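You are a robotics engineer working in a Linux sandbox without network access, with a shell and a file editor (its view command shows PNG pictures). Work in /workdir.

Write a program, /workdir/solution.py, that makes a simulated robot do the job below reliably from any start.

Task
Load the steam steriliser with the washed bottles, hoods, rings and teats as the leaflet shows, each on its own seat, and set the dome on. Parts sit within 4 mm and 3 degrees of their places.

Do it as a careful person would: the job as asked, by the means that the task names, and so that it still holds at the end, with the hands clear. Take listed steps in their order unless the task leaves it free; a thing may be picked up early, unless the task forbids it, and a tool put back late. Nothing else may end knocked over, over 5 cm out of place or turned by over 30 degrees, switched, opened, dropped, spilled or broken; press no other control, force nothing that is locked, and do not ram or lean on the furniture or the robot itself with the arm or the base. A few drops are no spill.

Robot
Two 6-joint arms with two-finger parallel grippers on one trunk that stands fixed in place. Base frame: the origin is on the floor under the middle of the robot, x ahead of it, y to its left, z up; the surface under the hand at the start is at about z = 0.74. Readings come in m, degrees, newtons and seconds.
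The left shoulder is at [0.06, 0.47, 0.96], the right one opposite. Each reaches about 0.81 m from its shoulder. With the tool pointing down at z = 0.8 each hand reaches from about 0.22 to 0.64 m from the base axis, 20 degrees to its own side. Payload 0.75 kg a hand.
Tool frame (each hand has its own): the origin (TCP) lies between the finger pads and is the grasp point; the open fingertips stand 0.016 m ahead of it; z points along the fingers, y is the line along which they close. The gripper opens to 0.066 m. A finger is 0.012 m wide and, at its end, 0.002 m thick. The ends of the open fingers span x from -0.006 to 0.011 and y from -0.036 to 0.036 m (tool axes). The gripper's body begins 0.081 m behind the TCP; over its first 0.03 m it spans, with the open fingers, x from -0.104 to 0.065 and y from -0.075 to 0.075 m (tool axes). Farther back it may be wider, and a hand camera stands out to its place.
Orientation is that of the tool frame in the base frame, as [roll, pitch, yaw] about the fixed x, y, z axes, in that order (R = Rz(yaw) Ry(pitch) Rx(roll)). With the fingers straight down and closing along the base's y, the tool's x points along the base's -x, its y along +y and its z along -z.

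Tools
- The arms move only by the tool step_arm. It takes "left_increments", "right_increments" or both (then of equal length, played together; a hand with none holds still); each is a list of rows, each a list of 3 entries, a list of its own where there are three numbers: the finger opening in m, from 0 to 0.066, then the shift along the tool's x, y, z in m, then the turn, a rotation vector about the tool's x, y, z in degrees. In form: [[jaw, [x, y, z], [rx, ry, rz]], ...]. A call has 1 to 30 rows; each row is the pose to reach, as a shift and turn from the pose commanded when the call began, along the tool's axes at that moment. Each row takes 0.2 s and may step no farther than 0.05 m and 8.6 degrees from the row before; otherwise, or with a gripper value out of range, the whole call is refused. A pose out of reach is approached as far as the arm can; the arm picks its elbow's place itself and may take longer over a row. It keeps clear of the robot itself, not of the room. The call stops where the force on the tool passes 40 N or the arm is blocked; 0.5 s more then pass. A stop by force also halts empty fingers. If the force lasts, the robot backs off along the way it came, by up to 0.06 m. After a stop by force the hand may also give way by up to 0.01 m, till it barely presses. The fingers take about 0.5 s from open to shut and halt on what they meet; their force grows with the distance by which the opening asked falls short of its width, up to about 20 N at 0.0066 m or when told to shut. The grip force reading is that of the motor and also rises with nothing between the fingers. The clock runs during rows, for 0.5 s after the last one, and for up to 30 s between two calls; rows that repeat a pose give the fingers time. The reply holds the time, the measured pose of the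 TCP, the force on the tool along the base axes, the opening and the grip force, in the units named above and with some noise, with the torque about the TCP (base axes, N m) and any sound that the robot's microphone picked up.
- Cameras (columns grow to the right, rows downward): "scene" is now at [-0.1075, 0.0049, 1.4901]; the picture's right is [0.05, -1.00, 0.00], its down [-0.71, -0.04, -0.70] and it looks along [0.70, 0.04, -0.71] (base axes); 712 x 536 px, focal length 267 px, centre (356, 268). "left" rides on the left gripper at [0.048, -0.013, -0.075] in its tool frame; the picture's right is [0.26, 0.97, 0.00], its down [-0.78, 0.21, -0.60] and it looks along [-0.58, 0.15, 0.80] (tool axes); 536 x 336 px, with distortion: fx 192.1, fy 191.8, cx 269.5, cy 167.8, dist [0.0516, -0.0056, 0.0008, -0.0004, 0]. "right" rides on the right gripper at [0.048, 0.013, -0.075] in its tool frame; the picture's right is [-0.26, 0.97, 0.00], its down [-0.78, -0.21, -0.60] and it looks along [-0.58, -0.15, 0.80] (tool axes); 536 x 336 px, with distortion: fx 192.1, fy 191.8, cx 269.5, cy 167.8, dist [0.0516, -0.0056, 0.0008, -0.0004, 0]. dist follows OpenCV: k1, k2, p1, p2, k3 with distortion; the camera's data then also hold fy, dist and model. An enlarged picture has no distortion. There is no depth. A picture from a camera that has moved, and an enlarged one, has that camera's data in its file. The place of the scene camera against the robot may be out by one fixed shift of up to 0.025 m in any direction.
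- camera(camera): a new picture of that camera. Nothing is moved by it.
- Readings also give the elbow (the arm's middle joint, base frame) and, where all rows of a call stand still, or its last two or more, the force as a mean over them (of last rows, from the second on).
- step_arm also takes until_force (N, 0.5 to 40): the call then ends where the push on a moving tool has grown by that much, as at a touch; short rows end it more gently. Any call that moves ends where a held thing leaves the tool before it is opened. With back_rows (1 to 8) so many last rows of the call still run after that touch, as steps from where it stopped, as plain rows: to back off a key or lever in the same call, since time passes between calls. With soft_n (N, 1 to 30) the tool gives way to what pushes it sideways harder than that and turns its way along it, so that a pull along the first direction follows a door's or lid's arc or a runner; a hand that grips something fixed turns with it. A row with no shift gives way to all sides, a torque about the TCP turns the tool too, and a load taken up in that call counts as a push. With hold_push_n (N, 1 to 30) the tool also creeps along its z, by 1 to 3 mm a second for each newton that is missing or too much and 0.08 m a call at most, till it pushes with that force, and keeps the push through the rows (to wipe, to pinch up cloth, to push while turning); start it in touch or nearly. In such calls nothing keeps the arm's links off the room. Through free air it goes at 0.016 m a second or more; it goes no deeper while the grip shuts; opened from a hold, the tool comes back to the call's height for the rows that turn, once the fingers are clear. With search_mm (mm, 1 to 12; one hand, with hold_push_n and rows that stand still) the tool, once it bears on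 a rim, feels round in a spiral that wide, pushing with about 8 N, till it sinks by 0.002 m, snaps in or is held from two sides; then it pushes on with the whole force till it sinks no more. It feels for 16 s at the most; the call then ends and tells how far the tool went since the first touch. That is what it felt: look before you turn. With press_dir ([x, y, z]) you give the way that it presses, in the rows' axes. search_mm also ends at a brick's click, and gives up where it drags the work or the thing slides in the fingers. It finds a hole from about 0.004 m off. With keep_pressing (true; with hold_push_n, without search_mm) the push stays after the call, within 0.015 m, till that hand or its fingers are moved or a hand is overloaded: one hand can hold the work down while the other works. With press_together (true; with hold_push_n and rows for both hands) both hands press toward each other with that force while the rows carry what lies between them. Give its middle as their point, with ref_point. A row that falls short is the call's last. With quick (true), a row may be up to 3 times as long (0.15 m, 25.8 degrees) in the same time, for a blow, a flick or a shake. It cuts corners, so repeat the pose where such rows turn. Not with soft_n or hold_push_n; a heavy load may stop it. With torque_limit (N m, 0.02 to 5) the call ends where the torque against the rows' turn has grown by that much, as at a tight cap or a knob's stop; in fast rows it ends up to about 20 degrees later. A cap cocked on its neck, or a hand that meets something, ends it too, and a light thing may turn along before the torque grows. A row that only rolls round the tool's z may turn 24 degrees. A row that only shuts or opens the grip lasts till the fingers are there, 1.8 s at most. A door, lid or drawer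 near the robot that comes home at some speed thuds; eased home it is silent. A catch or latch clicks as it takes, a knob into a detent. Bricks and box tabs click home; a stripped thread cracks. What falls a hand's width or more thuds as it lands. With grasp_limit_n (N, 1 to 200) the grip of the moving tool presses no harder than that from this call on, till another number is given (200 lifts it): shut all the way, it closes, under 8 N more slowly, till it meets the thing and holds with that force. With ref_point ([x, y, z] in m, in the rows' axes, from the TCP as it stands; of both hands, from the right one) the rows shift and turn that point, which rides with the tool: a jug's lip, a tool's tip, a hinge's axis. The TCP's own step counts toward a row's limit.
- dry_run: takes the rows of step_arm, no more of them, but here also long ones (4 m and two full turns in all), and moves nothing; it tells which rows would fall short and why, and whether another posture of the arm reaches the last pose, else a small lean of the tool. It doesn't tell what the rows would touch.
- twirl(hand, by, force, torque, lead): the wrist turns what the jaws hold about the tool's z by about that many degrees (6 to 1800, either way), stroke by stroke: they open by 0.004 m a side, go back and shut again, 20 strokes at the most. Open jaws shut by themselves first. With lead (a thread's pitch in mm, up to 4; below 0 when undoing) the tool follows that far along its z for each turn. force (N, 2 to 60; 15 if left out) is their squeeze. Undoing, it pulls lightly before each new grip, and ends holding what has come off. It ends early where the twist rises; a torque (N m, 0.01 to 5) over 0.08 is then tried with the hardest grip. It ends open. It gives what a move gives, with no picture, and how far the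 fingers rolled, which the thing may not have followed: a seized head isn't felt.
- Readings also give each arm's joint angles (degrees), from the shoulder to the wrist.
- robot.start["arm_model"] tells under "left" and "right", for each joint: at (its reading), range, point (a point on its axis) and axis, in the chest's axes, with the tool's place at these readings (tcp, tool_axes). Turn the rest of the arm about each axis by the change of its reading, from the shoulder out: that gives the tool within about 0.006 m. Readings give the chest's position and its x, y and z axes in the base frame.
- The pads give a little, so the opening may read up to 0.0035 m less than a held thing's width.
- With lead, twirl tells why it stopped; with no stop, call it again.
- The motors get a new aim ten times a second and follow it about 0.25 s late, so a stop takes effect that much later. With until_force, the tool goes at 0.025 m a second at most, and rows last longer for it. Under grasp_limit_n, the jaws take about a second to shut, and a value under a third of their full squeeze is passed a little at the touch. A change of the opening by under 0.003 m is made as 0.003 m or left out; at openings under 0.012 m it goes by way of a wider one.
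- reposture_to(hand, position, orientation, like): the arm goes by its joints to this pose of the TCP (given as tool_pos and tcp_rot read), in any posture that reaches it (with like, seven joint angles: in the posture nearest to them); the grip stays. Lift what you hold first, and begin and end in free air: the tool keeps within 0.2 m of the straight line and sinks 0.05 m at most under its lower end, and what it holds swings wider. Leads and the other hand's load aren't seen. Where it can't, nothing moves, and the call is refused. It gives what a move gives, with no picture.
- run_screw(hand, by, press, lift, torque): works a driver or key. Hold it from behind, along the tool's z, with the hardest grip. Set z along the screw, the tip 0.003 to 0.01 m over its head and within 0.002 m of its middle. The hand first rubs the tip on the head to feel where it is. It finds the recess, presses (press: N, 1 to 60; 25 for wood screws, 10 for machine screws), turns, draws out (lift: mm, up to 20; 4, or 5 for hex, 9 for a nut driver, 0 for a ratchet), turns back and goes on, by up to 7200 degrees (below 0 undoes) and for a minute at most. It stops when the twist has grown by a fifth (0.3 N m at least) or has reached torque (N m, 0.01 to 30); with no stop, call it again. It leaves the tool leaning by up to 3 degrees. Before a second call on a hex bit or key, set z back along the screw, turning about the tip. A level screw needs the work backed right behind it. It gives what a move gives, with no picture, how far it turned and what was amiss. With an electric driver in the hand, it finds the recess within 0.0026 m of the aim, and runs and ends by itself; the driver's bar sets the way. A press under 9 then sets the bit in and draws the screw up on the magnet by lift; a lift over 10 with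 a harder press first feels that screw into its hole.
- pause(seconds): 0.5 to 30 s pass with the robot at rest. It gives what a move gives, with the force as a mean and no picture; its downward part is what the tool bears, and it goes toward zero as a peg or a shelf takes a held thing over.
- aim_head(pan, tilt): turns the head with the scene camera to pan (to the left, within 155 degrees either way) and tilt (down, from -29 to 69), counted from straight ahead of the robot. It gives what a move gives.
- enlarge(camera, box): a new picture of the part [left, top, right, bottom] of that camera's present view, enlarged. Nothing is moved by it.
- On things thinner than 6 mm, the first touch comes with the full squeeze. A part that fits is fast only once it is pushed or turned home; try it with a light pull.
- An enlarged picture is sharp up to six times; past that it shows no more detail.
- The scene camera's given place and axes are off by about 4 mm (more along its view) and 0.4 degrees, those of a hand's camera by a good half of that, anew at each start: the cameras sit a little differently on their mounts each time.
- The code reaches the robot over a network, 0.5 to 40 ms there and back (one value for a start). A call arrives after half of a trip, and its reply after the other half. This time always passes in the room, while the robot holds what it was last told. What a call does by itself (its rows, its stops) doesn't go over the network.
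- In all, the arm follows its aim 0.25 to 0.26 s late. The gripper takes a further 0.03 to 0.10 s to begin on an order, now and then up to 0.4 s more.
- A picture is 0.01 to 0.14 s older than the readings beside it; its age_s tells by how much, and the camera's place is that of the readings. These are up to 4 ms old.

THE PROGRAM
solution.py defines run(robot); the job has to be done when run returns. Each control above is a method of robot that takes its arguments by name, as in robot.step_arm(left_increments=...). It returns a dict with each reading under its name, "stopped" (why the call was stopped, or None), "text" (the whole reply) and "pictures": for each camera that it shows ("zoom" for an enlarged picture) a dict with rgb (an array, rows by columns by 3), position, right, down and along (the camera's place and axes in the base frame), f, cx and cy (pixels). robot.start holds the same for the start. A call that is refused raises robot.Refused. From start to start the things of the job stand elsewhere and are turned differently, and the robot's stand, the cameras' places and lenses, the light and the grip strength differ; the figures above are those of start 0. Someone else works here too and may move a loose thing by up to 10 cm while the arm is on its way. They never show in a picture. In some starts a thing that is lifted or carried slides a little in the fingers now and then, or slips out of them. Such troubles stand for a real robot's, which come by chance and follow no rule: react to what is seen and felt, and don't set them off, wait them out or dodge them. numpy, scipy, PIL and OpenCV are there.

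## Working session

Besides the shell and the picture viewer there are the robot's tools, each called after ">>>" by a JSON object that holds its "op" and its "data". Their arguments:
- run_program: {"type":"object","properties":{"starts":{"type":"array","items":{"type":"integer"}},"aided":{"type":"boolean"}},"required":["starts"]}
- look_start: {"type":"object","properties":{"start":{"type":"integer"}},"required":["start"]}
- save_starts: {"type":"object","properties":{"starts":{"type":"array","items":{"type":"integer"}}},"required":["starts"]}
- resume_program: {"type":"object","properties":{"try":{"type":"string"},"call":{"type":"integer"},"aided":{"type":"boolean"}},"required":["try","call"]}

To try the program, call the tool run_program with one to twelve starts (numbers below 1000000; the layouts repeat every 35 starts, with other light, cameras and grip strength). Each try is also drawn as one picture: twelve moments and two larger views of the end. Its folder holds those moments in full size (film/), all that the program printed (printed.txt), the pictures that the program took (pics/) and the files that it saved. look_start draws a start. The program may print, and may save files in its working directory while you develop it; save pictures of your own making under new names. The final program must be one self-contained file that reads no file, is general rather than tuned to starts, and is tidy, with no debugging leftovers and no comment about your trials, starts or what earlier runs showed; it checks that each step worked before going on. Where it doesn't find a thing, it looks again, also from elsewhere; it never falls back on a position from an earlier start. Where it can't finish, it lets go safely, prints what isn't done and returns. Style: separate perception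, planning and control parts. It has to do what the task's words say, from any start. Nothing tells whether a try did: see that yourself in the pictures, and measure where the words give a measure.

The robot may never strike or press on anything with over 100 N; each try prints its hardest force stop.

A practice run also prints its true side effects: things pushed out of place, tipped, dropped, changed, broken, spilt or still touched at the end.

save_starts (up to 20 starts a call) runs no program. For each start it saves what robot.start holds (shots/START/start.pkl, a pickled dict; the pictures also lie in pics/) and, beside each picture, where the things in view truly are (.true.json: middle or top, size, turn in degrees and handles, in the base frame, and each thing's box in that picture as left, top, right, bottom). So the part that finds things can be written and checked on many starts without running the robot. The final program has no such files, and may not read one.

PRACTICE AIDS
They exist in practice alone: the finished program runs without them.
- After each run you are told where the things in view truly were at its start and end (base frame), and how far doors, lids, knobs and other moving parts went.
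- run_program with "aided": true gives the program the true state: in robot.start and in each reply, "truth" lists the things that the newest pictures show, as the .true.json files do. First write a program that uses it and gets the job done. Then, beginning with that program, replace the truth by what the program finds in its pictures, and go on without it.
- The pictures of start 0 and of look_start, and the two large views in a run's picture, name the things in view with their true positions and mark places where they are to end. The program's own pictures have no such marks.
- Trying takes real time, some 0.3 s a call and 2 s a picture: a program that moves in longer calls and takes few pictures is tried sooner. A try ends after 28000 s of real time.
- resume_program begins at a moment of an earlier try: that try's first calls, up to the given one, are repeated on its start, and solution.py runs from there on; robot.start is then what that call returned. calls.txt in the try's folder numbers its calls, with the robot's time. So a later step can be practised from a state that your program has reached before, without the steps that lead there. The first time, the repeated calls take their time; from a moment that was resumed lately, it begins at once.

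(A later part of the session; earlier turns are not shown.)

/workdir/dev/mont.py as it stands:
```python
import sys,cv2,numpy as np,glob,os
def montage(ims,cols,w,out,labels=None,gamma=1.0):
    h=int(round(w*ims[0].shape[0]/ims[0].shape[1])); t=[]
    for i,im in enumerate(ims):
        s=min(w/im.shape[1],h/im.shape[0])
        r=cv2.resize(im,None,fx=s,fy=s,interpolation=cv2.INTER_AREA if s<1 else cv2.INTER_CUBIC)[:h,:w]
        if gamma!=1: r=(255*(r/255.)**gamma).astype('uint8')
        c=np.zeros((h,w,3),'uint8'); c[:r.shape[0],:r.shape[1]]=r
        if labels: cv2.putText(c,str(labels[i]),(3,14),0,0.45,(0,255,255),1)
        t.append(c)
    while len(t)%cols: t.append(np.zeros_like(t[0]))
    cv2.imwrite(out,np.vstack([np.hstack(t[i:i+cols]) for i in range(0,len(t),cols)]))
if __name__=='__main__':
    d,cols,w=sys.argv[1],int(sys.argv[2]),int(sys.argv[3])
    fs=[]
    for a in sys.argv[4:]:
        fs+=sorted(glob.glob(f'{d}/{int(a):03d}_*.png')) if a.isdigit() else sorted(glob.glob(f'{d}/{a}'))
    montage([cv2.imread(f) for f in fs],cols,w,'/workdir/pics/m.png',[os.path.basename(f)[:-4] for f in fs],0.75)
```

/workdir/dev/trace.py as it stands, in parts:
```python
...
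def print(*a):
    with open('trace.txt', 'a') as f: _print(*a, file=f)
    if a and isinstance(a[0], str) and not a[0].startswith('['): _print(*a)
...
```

>>> {"op": "run_program", "data": {"starts": [61,63,64]}}

```text
start 61: the program ran to its end; ended at 800 s after 602 calls; force stops 0; side effects: none; picture: runs/053_start61/film.png
truly, at the start (base frame, m): steam steriliser middle [0.476, 0.05, 0.832], turned -90.0 degrees; purple washed hood middle [0.511, 0.466, 0.767], turned -90.0 degrees; purple washed ring middle [0.437, 0.466, 0.754], turned -90.0 degrees; purple washed bottle middle [0.593, 0.392, 0.79], turned 90.0 degrees; amber teat middle [0.369, 0.466, 0.765], turned -90.0 degrees; purple washed hood middle [0.511, 0.392, 0.767], turned -90.0 degrees; purple washed ring middle [0.437, 0.392, 0.754], turned -90.0 degrees; amber teat middle [0.369, 0.392, 0.765], turned -90.0 degrees; purple washed bottle middle [0.593, 0.466, 0.79], turned 90.0 degrees; purple washed bottle middle [0.593, 0.318, 0.79], turned 90.0 degrees; purple washed hood middle [0.511, 0.318, 0.767], turned -90.0 degrees; purple washed ring middle [0.437, 0.318, 0.754], turned -90.0 degrees; upper rack middle [0.396, -0.185, 0.762], turned -90.0 degrees; amber teat middle [0.369, 0.318, 0.765], turned -90.0 degrees; purple washed bottle middle [0.593, 0.244, 0.79], turned 90.0 degrees; purple washed hood middle [0.511, 0.244, 0.767], turned -90.0 degrees
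truly, at the end (base frame, m): steam steriliser middle [0.476, 0.05, 0.832], turned -90.0 degrees; purple washed hood middle [0.477, -0.021, 0.823], turned -5.0 degrees; purple washed ring middle [0.474, 0.111, 0.912], turned -164.0 degrees; purple washed bottle middle [0.425, -0.001, 0.846], turned 120.0 degrees; amber teat middle [0.428, 0.094, 0.925], turned -50.0 degrees; purple washed ring middle [0.412, 0.048, 0.912], turned -104.0 degrees; amber teat middle [0.52, 0.095, 0.925], turned -80.0 degrees; purple washed hood middle [0.405, 0.05, 0.823], turned -41.0 degrees; purple washed ring middle [0.539, 0.051, 0.912], turned -77.0 degrees; upper rack middle [0.475, 0.049, 0.921], turned -89.0 degrees; amber teat middle [0.523, 0.004, 0.925], turned -119.0 degrees; purple washed bottle middle [0.425, 0.1, 0.846], turned 80.0 degrees; steriliser dome middle [0.476, 0.051, 0.893], turned -91.0 degrees; purple washed ring middle [0.476, -0.013, 0.912], turned 20.0 degrees; amber teat middle [0.429, 0.003, 0.925], turned -94.0 degrees
The steriliser is loaded and its dome is on.

start 63: the program ran to its end; ended at 870 s after 662 calls; force stops 0; side effects: none; picture: runs/053_start63/film.png
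truly, at the start (base frame, m): steam steriliser middle [0.426, 0.05, 0.832], turned -90.0 degrees; purple washed hood middle [0.461, 0.466, 0.767], turned -90.0 degrees; purple washed ring middle [0.387, 0.466, 0.754], turned -90.0 degrees; purple washed bottle middle [0.543, 0.392, 0.79], turned 90.0 degrees; amber teat middle [0.319, 0.466, 0.765], turned -90.0 degrees; purple washed hood middle [0.461, 0.392, 0.767], turned -90.0 degrees; purple washed ring middle [0.387, 0.392, 0.754], turned -90.0 degrees; amber teat middle [0.319, 0.392, 0.765], turned -90.0 degrees; purple washed bottle middle [0.543, 0.466, 0.79], turned 90.0 degrees; purple washed bottle middle [0.543, 0.318, 0.79], turned 90.0 degrees; purple washed hood middle [0.461, 0.318, 0.767], turned -90.0 degrees; purple washed ring middle [0.387, 0.318, 0.754], turned -90.0 degrees; upper rack middle [0.346, -0.185, 0.762], turned -90.0 degrees; amber teat middle [0.319, 0.318, 0.765], turned -90.0 degrees; purple washed bottle middle [0.543, 0.244, 0.79], turned 90.0 degrees; purple washed hood middle [0.461, 0.244, 0.767], turned -90.0 degrees
truly, at the end (base frame, m): steam steriliser middle [0.426, 0.05, 0.832], turned -90.0 degrees; purple washed hood middle [0.427, -0.021, 0.823], turned -6.0 degrees; purple washed ring middle [0.425, 0.113, 0.912], turned -170.0 degrees; purple washed bottle middle [0.375, 0.0, 0.846], turned 121.0 degrees; amber teat middle [0.379, 0.096, 0.925], turned -49.0 degrees; purple washed ring middle [0.362, 0.05, 0.912], turned -104.0 degrees; amber teat middle [0.471, 0.097, 0.925], turned -159.0 degrees; purple washed hood middle [0.355, 0.05, 0.823], turned -36.0 degrees; purple washed ring middle [0.489, 0.05, 0.912], turned -84.0 degrees; upper rack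 middle [0.426, 0.05, 0.921], turned -90.0 degrees; amber teat middle [0.472, 0.005, 0.925], turned 164.0 degrees; purple washed bottle middle [0.374, 0.1, 0.846], turned 80.0 degrees; steriliser dome middle [0.425, 0.051, 0.893], turned -73.0 degrees; purple washed ring middle [0.426, -0.013, 0.912], turned 25.0 degrees; amber teat middle [0.38, 0.005, 0.925], turned -89.0 degrees; drying tray middle [0.431, 0.355, 0.757], turned -90.0 degrees
Setback: a loose thing is not seen where it was, and may be in the way.
The steriliser is loaded and its dome is on.

start 64: the program ran to its end; ended at 847 s after 639 calls; force stops 0; side effects: none; picture: runs/053_start64/film.png
truly, at the start (base frame, m): steam steriliser middle [0.376, 0.05, 0.832], turned -90.0 degrees; purple washed hood middle [0.41, 0.464, 0.767], turned -91.0 degrees; purple washed ring middle [0.336, 0.466, 0.754], turned -91.0 degrees; purple washed bottle middle [0.49, 0.389, 0.79], turned 89.0 degrees; amber teat middle [0.268, 0.467, 0.765], turned -91.0 degrees; purple washed hood middle [0.408, 0.39, 0.767], turned -91.0 degrees; purple washed ring middle [0.334, 0.392, 0.754], turned -91.0 degrees; amber teat middle [0.266, 0.393, 0.765], turned -91.0 degrees; purple washed bottle middle [0.492, 0.463, 0.79], turned 89.0 degrees; purple washed bottle middle [0.489, 0.315, 0.79], turned 89.0 degrees; purple washed hood middle [0.407, 0.316, 0.767], turned -91.0 degrees; purple washed ring middle [0.333, 0.318, 0.754], turned -91.0 degrees; upper rack middle [0.296, -0.185, 0.762], turned -90.0 degrees; amber teat middle [0.265, 0.319, 0.765], turned -91.0 degrees; purple washed bottle middle [0.487, 0.241, 0.79], turned 89.0 degrees; purple washed hood middle [0.405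, 0.242, 0.767], turned -91.0 degrees
truly, at the end (base frame, m): steam steriliser middle [0.376, 0.05, 0.832], turned -90.0 degrees; purple washed hood middle [0.377, -0.021, 0.823], turned -6.0 degrees; purple washed ring middle [0.312, 0.052, 0.912], turned -161.0 degrees; purple washed bottle middle [0.325, -0.001, 0.846], turned 130.0 degrees; amber teat middle [0.33, 0.097, 0.925], turned 139.0 degrees; purple washed ring middle [0.376, -0.013, 0.912], turned -166.0 degrees; amber teat middle [0.421, 0.096, 0.925], turned -120.0 degrees; purple washed hood middle [0.304, 0.05, 0.823], turned -36.0 degrees; purple washed ring middle [0.44, 0.05, 0.912], turned -91.0 degrees; upper rack middle [0.376, 0.05, 0.921], turned -90.0 degrees; amber teat middle [0.33, 0.005, 0.925], turned -105.0 degrees; purple washed bottle middle [0.325, 0.101, 0.846], turned 80.0 degrees; purple washed hood middle [0.376, 0.121, 0.823], turned -122.0 degrees; steriliser dome middle [0.375, 0.05, 0.893], turned -75.0 degrees; purple washed ring middle [0.376, 0.112, 0.912], turned -12.0 degrees; amber teat middle [0.421, 0.004, 0.925], turned -106.0 degrees
The steriliser is loaded and its dome is on.
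```

```bash
cd /workdir && cat > dev/o19.py <<'EOF'
import glob,os,json,sys,cv2,numpy as np
sys.path.insert(0,'/workdir/dev')
from mont import montage
RUNS={'051_start62':(.376,.15),'051_start153':(.476,.1),'052_start30':(.376,.15),'052_start31':(.426,.15),'052_start32':(.526,.1),'052_start33':(.476,.1),'052_start34':(.426,.15),'053_start61':(.476,.05),'053_start63':(.426,.05),'053_start64':(.376,.05)}
def surveys(run):
    fs=sorted(glob.glob(f'runs/{run}/pics/*_zoom.png'),key=lambda f:int(os.path.basename(f).split('_')[0]))
    groups=[]
    for f in fs:
        n=int(os.path.basename(f).split('_')[0])
        if groups and n==groups[-1][-1][0]+1: groups[-1].append((n,f))
        else: groups.append([(n,f)])
    return [g for g in groups if len(g)>=6]
def crop(g,xy):
    ds=[json.load(open(f[:-3]+'json')) for _,f in g]; ims=[cv2.imread(f) for _,f in g]
    cols=sum(d['cy']==ds[0]['cy'] for d in ds); n=len(ds)//cols*cols
    im=np.vstack([np.hstack(ims[i:i+cols]) for i in range(0,n,cols)]); d=ds[0]
    def px(z):
        v=np.array([*xy,z])-d['position']; w=v@d['along']
        return int(d['cx']+d['f']*(v@d['right'])/w),int(d['cy']+d['f']*(v@d['down'])/w)
    u,v=px(.85); c=im[max(v-190,0):v+190,max(u-190,0):u+190]
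    u2,v2=px(.90); mid=im[v2-45:v2+45,u2-90:u2+90].astype(int)
    return c,float(np.mean((mid[...,1]-mid[...,2])>25))
A,B,L=[],[],[]
for run,xy in RUNS.items():
    S=surveys(run); C=[crop(g,xy) for g in S]
    print(run,[(g[0][0],round(c[1],2)) for g,c in zip(S,C)])
    k=int(sys.argv[1+len(L)]) if len(sys.argv)>1 else 2
    A.append(C[k][0]); B.append(C[-1][0]); L.append(run[4:])
montage(A,5,320,'pics/before_rack.png',L); montage(B,5,320,'pics/at_end.png',L)
EOF
python3 dev/o19.py; md5sum solution.py runs/05[123]*/solution.py | cut -c1-32 | sort | uniq -c
```

```text
051_start62 [(4, 0.58), (152, 0.43), (297, 0.26), (344, 0.85), (468, 0.63), (597, 0.54), (722, 0.0)]
051_start153 [(4, 0.69), (156, 0.51), (301, 0.24), (348, 0.72), (478, 0.55), (607, 0.42), (727, 0.19)]
052_start30 [(4, 0.75), (148, 0.57), (289, 0.26), (331, 0.9), (453, 0.72), (586, 0.64), (708, 0.44)]
052_start31 [(4, 0.72), (57, 0.61), (165, 0.56), (308, 0.26), (352, 0.77), (486, 0.59), (614, 0.46), (739, 0.36)]
052_start32 [(4, 0.51), (149, 0.41), (308, 0.17), (390, 0.7), (526, 0.52), (661, 0.42), (730, 0.42), (848, 0.28)]
052_start33 [(4, 0.69), (163, 0.43), (294, 0.2), (339, 0.68), (470, 0.51), (617, 0.39), (737, 0.03)]
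052_start34 [(4, 0.42), (156, 0.33), (302, 0.16), (343, 0.77), (468, 0.59), (599, 0.49), (734, 0.1)]
053_start61 [(4, 0.35), (144, 0.32), (289, 0.16), (339, 0.72), (457, 0.53), (579, 0.41), (645, 0.07)]
053_start63 [(4, 0.35), (122, 0.33), (160, 0.31), (306, 0.17), (360, 0.76), (485, 0.58), (616, 0.48), (705, 0.08)]
053_start64 [(4, 0.84), (141, 0.62), (279, 0.3), (337, 0.85), (460, 0.68), (608, 0.56), (678, 0.25)]
     11 e348969a23782d7d8f645ffa717dcba2
```

View /workdir/pics/before_rack.png

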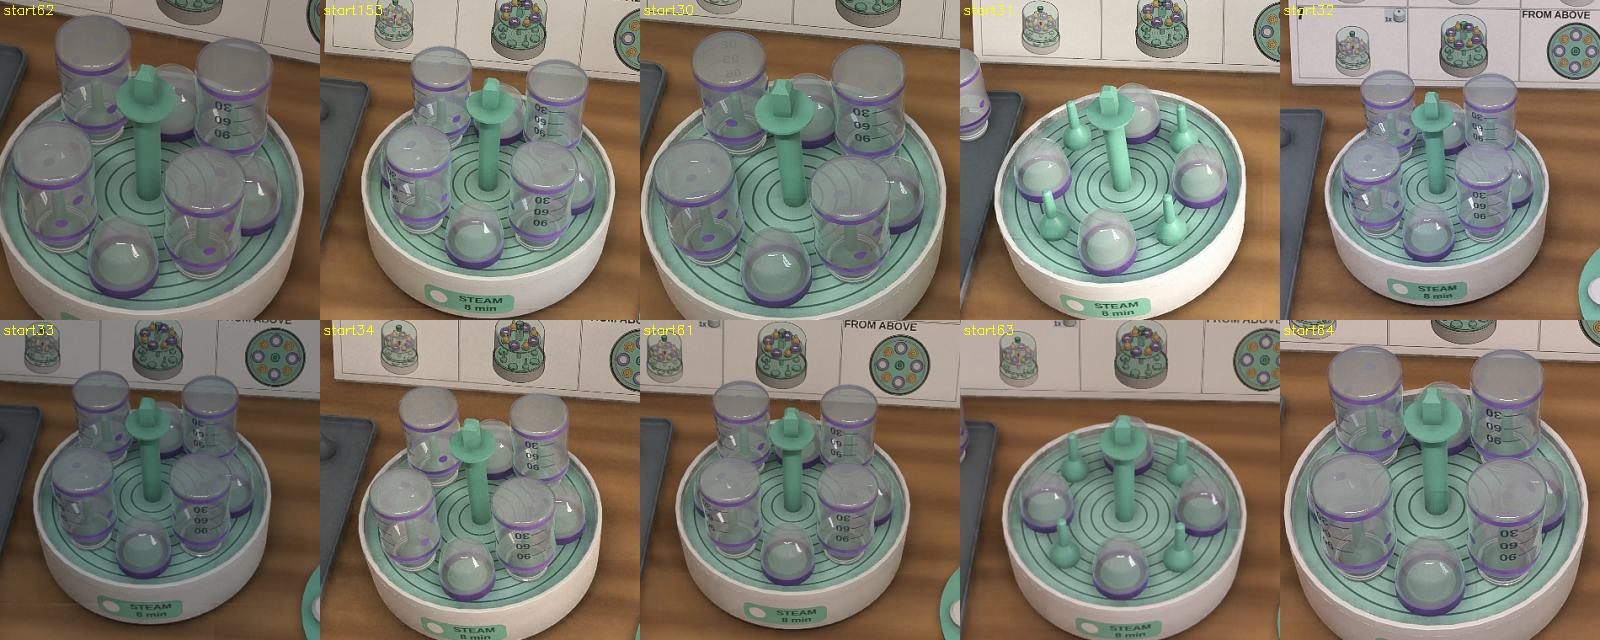

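```bash
cd /workdir && python3 dev/o19.py 1 1 1 3 1 1 1 1 3 1 > /dev/null && python3 -c "
import cv2,numpy as np
cv2.imwrite('pics/both.png',np.vstack([cv2.imread('pics/before_rack.png'),cv2.imread('pics/at_end.png')]))"
```

```text
(no output)
```

View /workdir/pics/both.png

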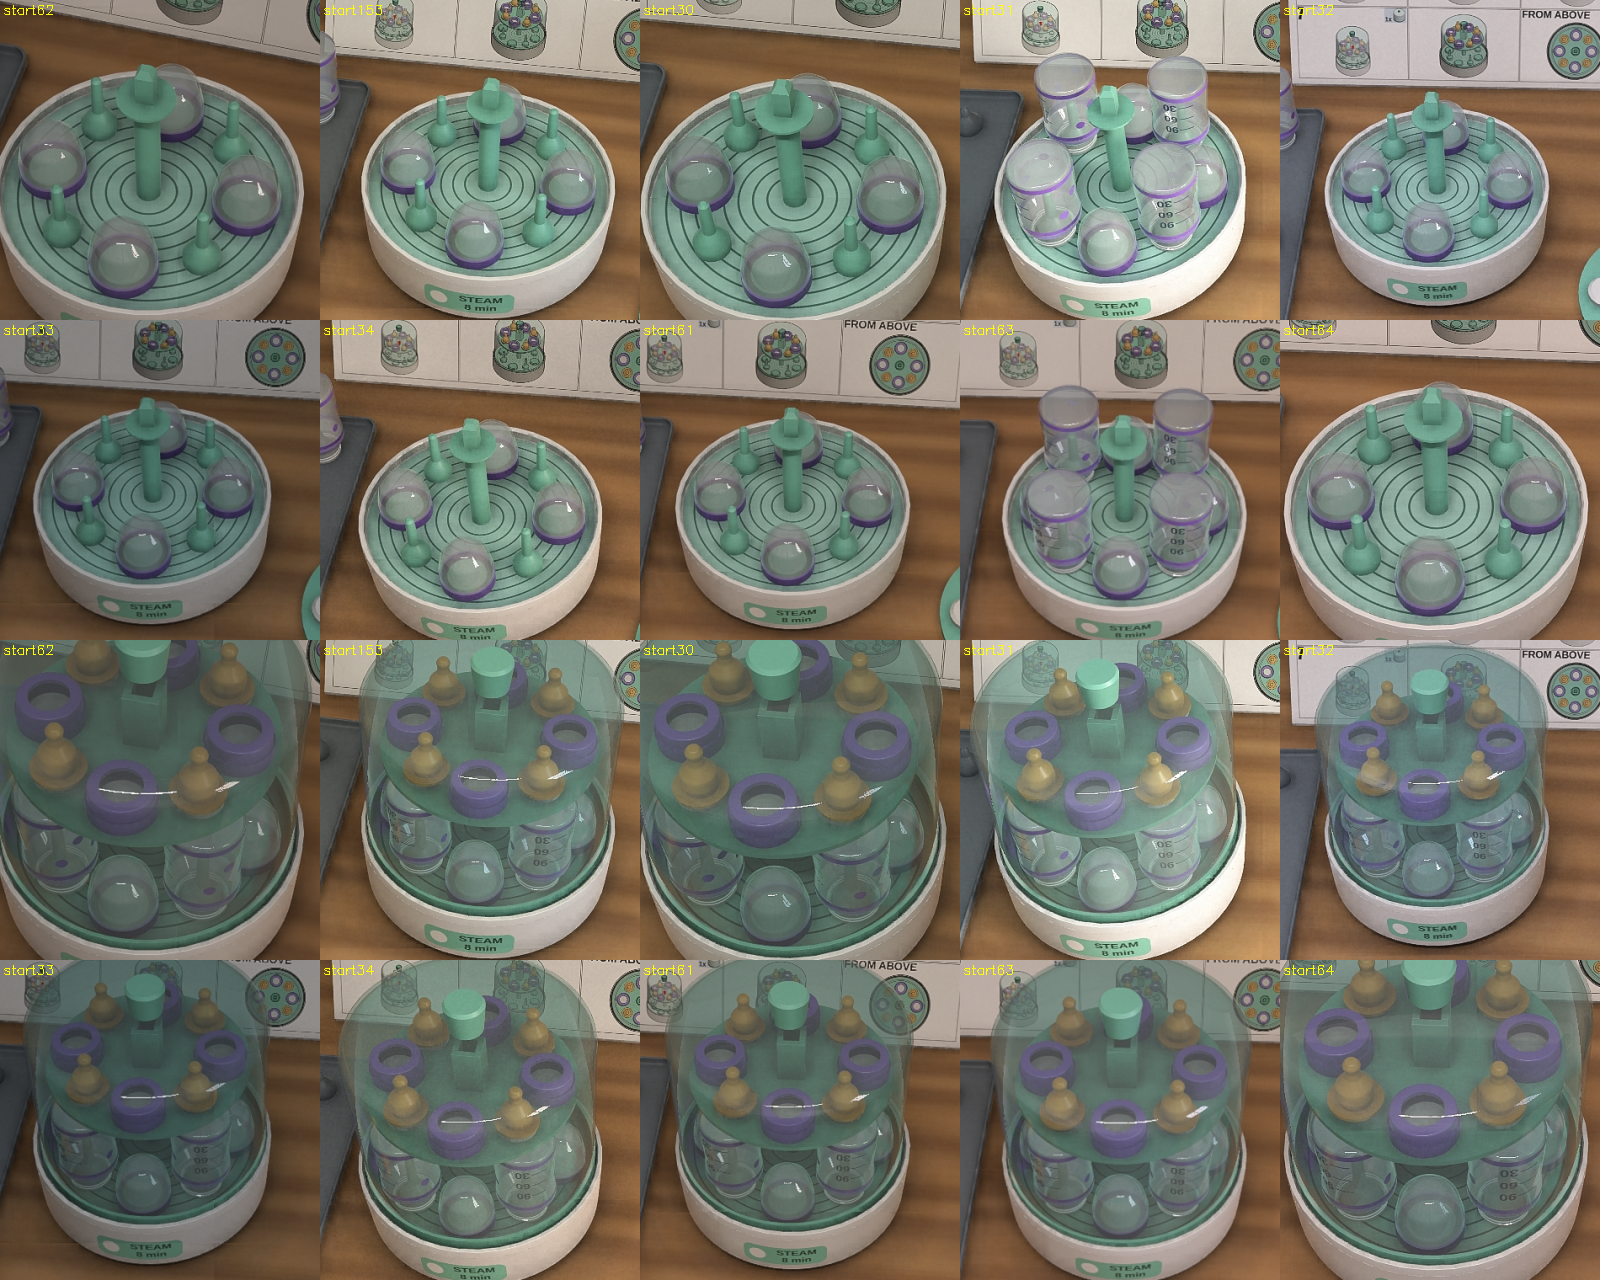

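```bash
cd /workdir && wc -l solution.py && awk 'length>128' solution.py | wc -l && grep -n -E "open\(|pickle|imwrite|imread|truth|STATE|start [0-9]|trial|TODO" solution.py | head; grep -n "print(" solution.py; sed -n 1,32p solution.py; cp -r src old/src_ctx14_final
```

```text
1988 solution.py
0
1973:                    print("The steriliser is loaded and its dome is on.")
1979:                print(f"Setback: {setback}.")
1984:        print("Not done:", ", ".join(f"{count} x {kind.name}" for kind, count in self.room.undone()))
"""Load the steam steriliser as its leaflet shows: hoods, bottles, upper rack, rings, teats, dome.

Perception fits the edges of known shapes to the pictures; planning chooses grips and routes by
reach and clearance; control makes up for the joints' friction and for the error of their readings.
Poses are 4 x 4 matrices, lengths are in m (shapes in mm) and angles in degrees.
"""
import contextlib
import copy
import functools
import itertools
import math
from collections import Counter, namedtuple

import cv2
import numpy as np
from scipy.linalg import block_diag
from scipy.spatial.transform import Rotation


# =====================================================================================
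# Geometry
# =====================================================================================

MM = 0.001
UP = np.array([0.0, 0.0, 1.0])


def norm(vector):
    return float(np.linalg.norm(vector))


def wrap(angle, period=360.0):
```

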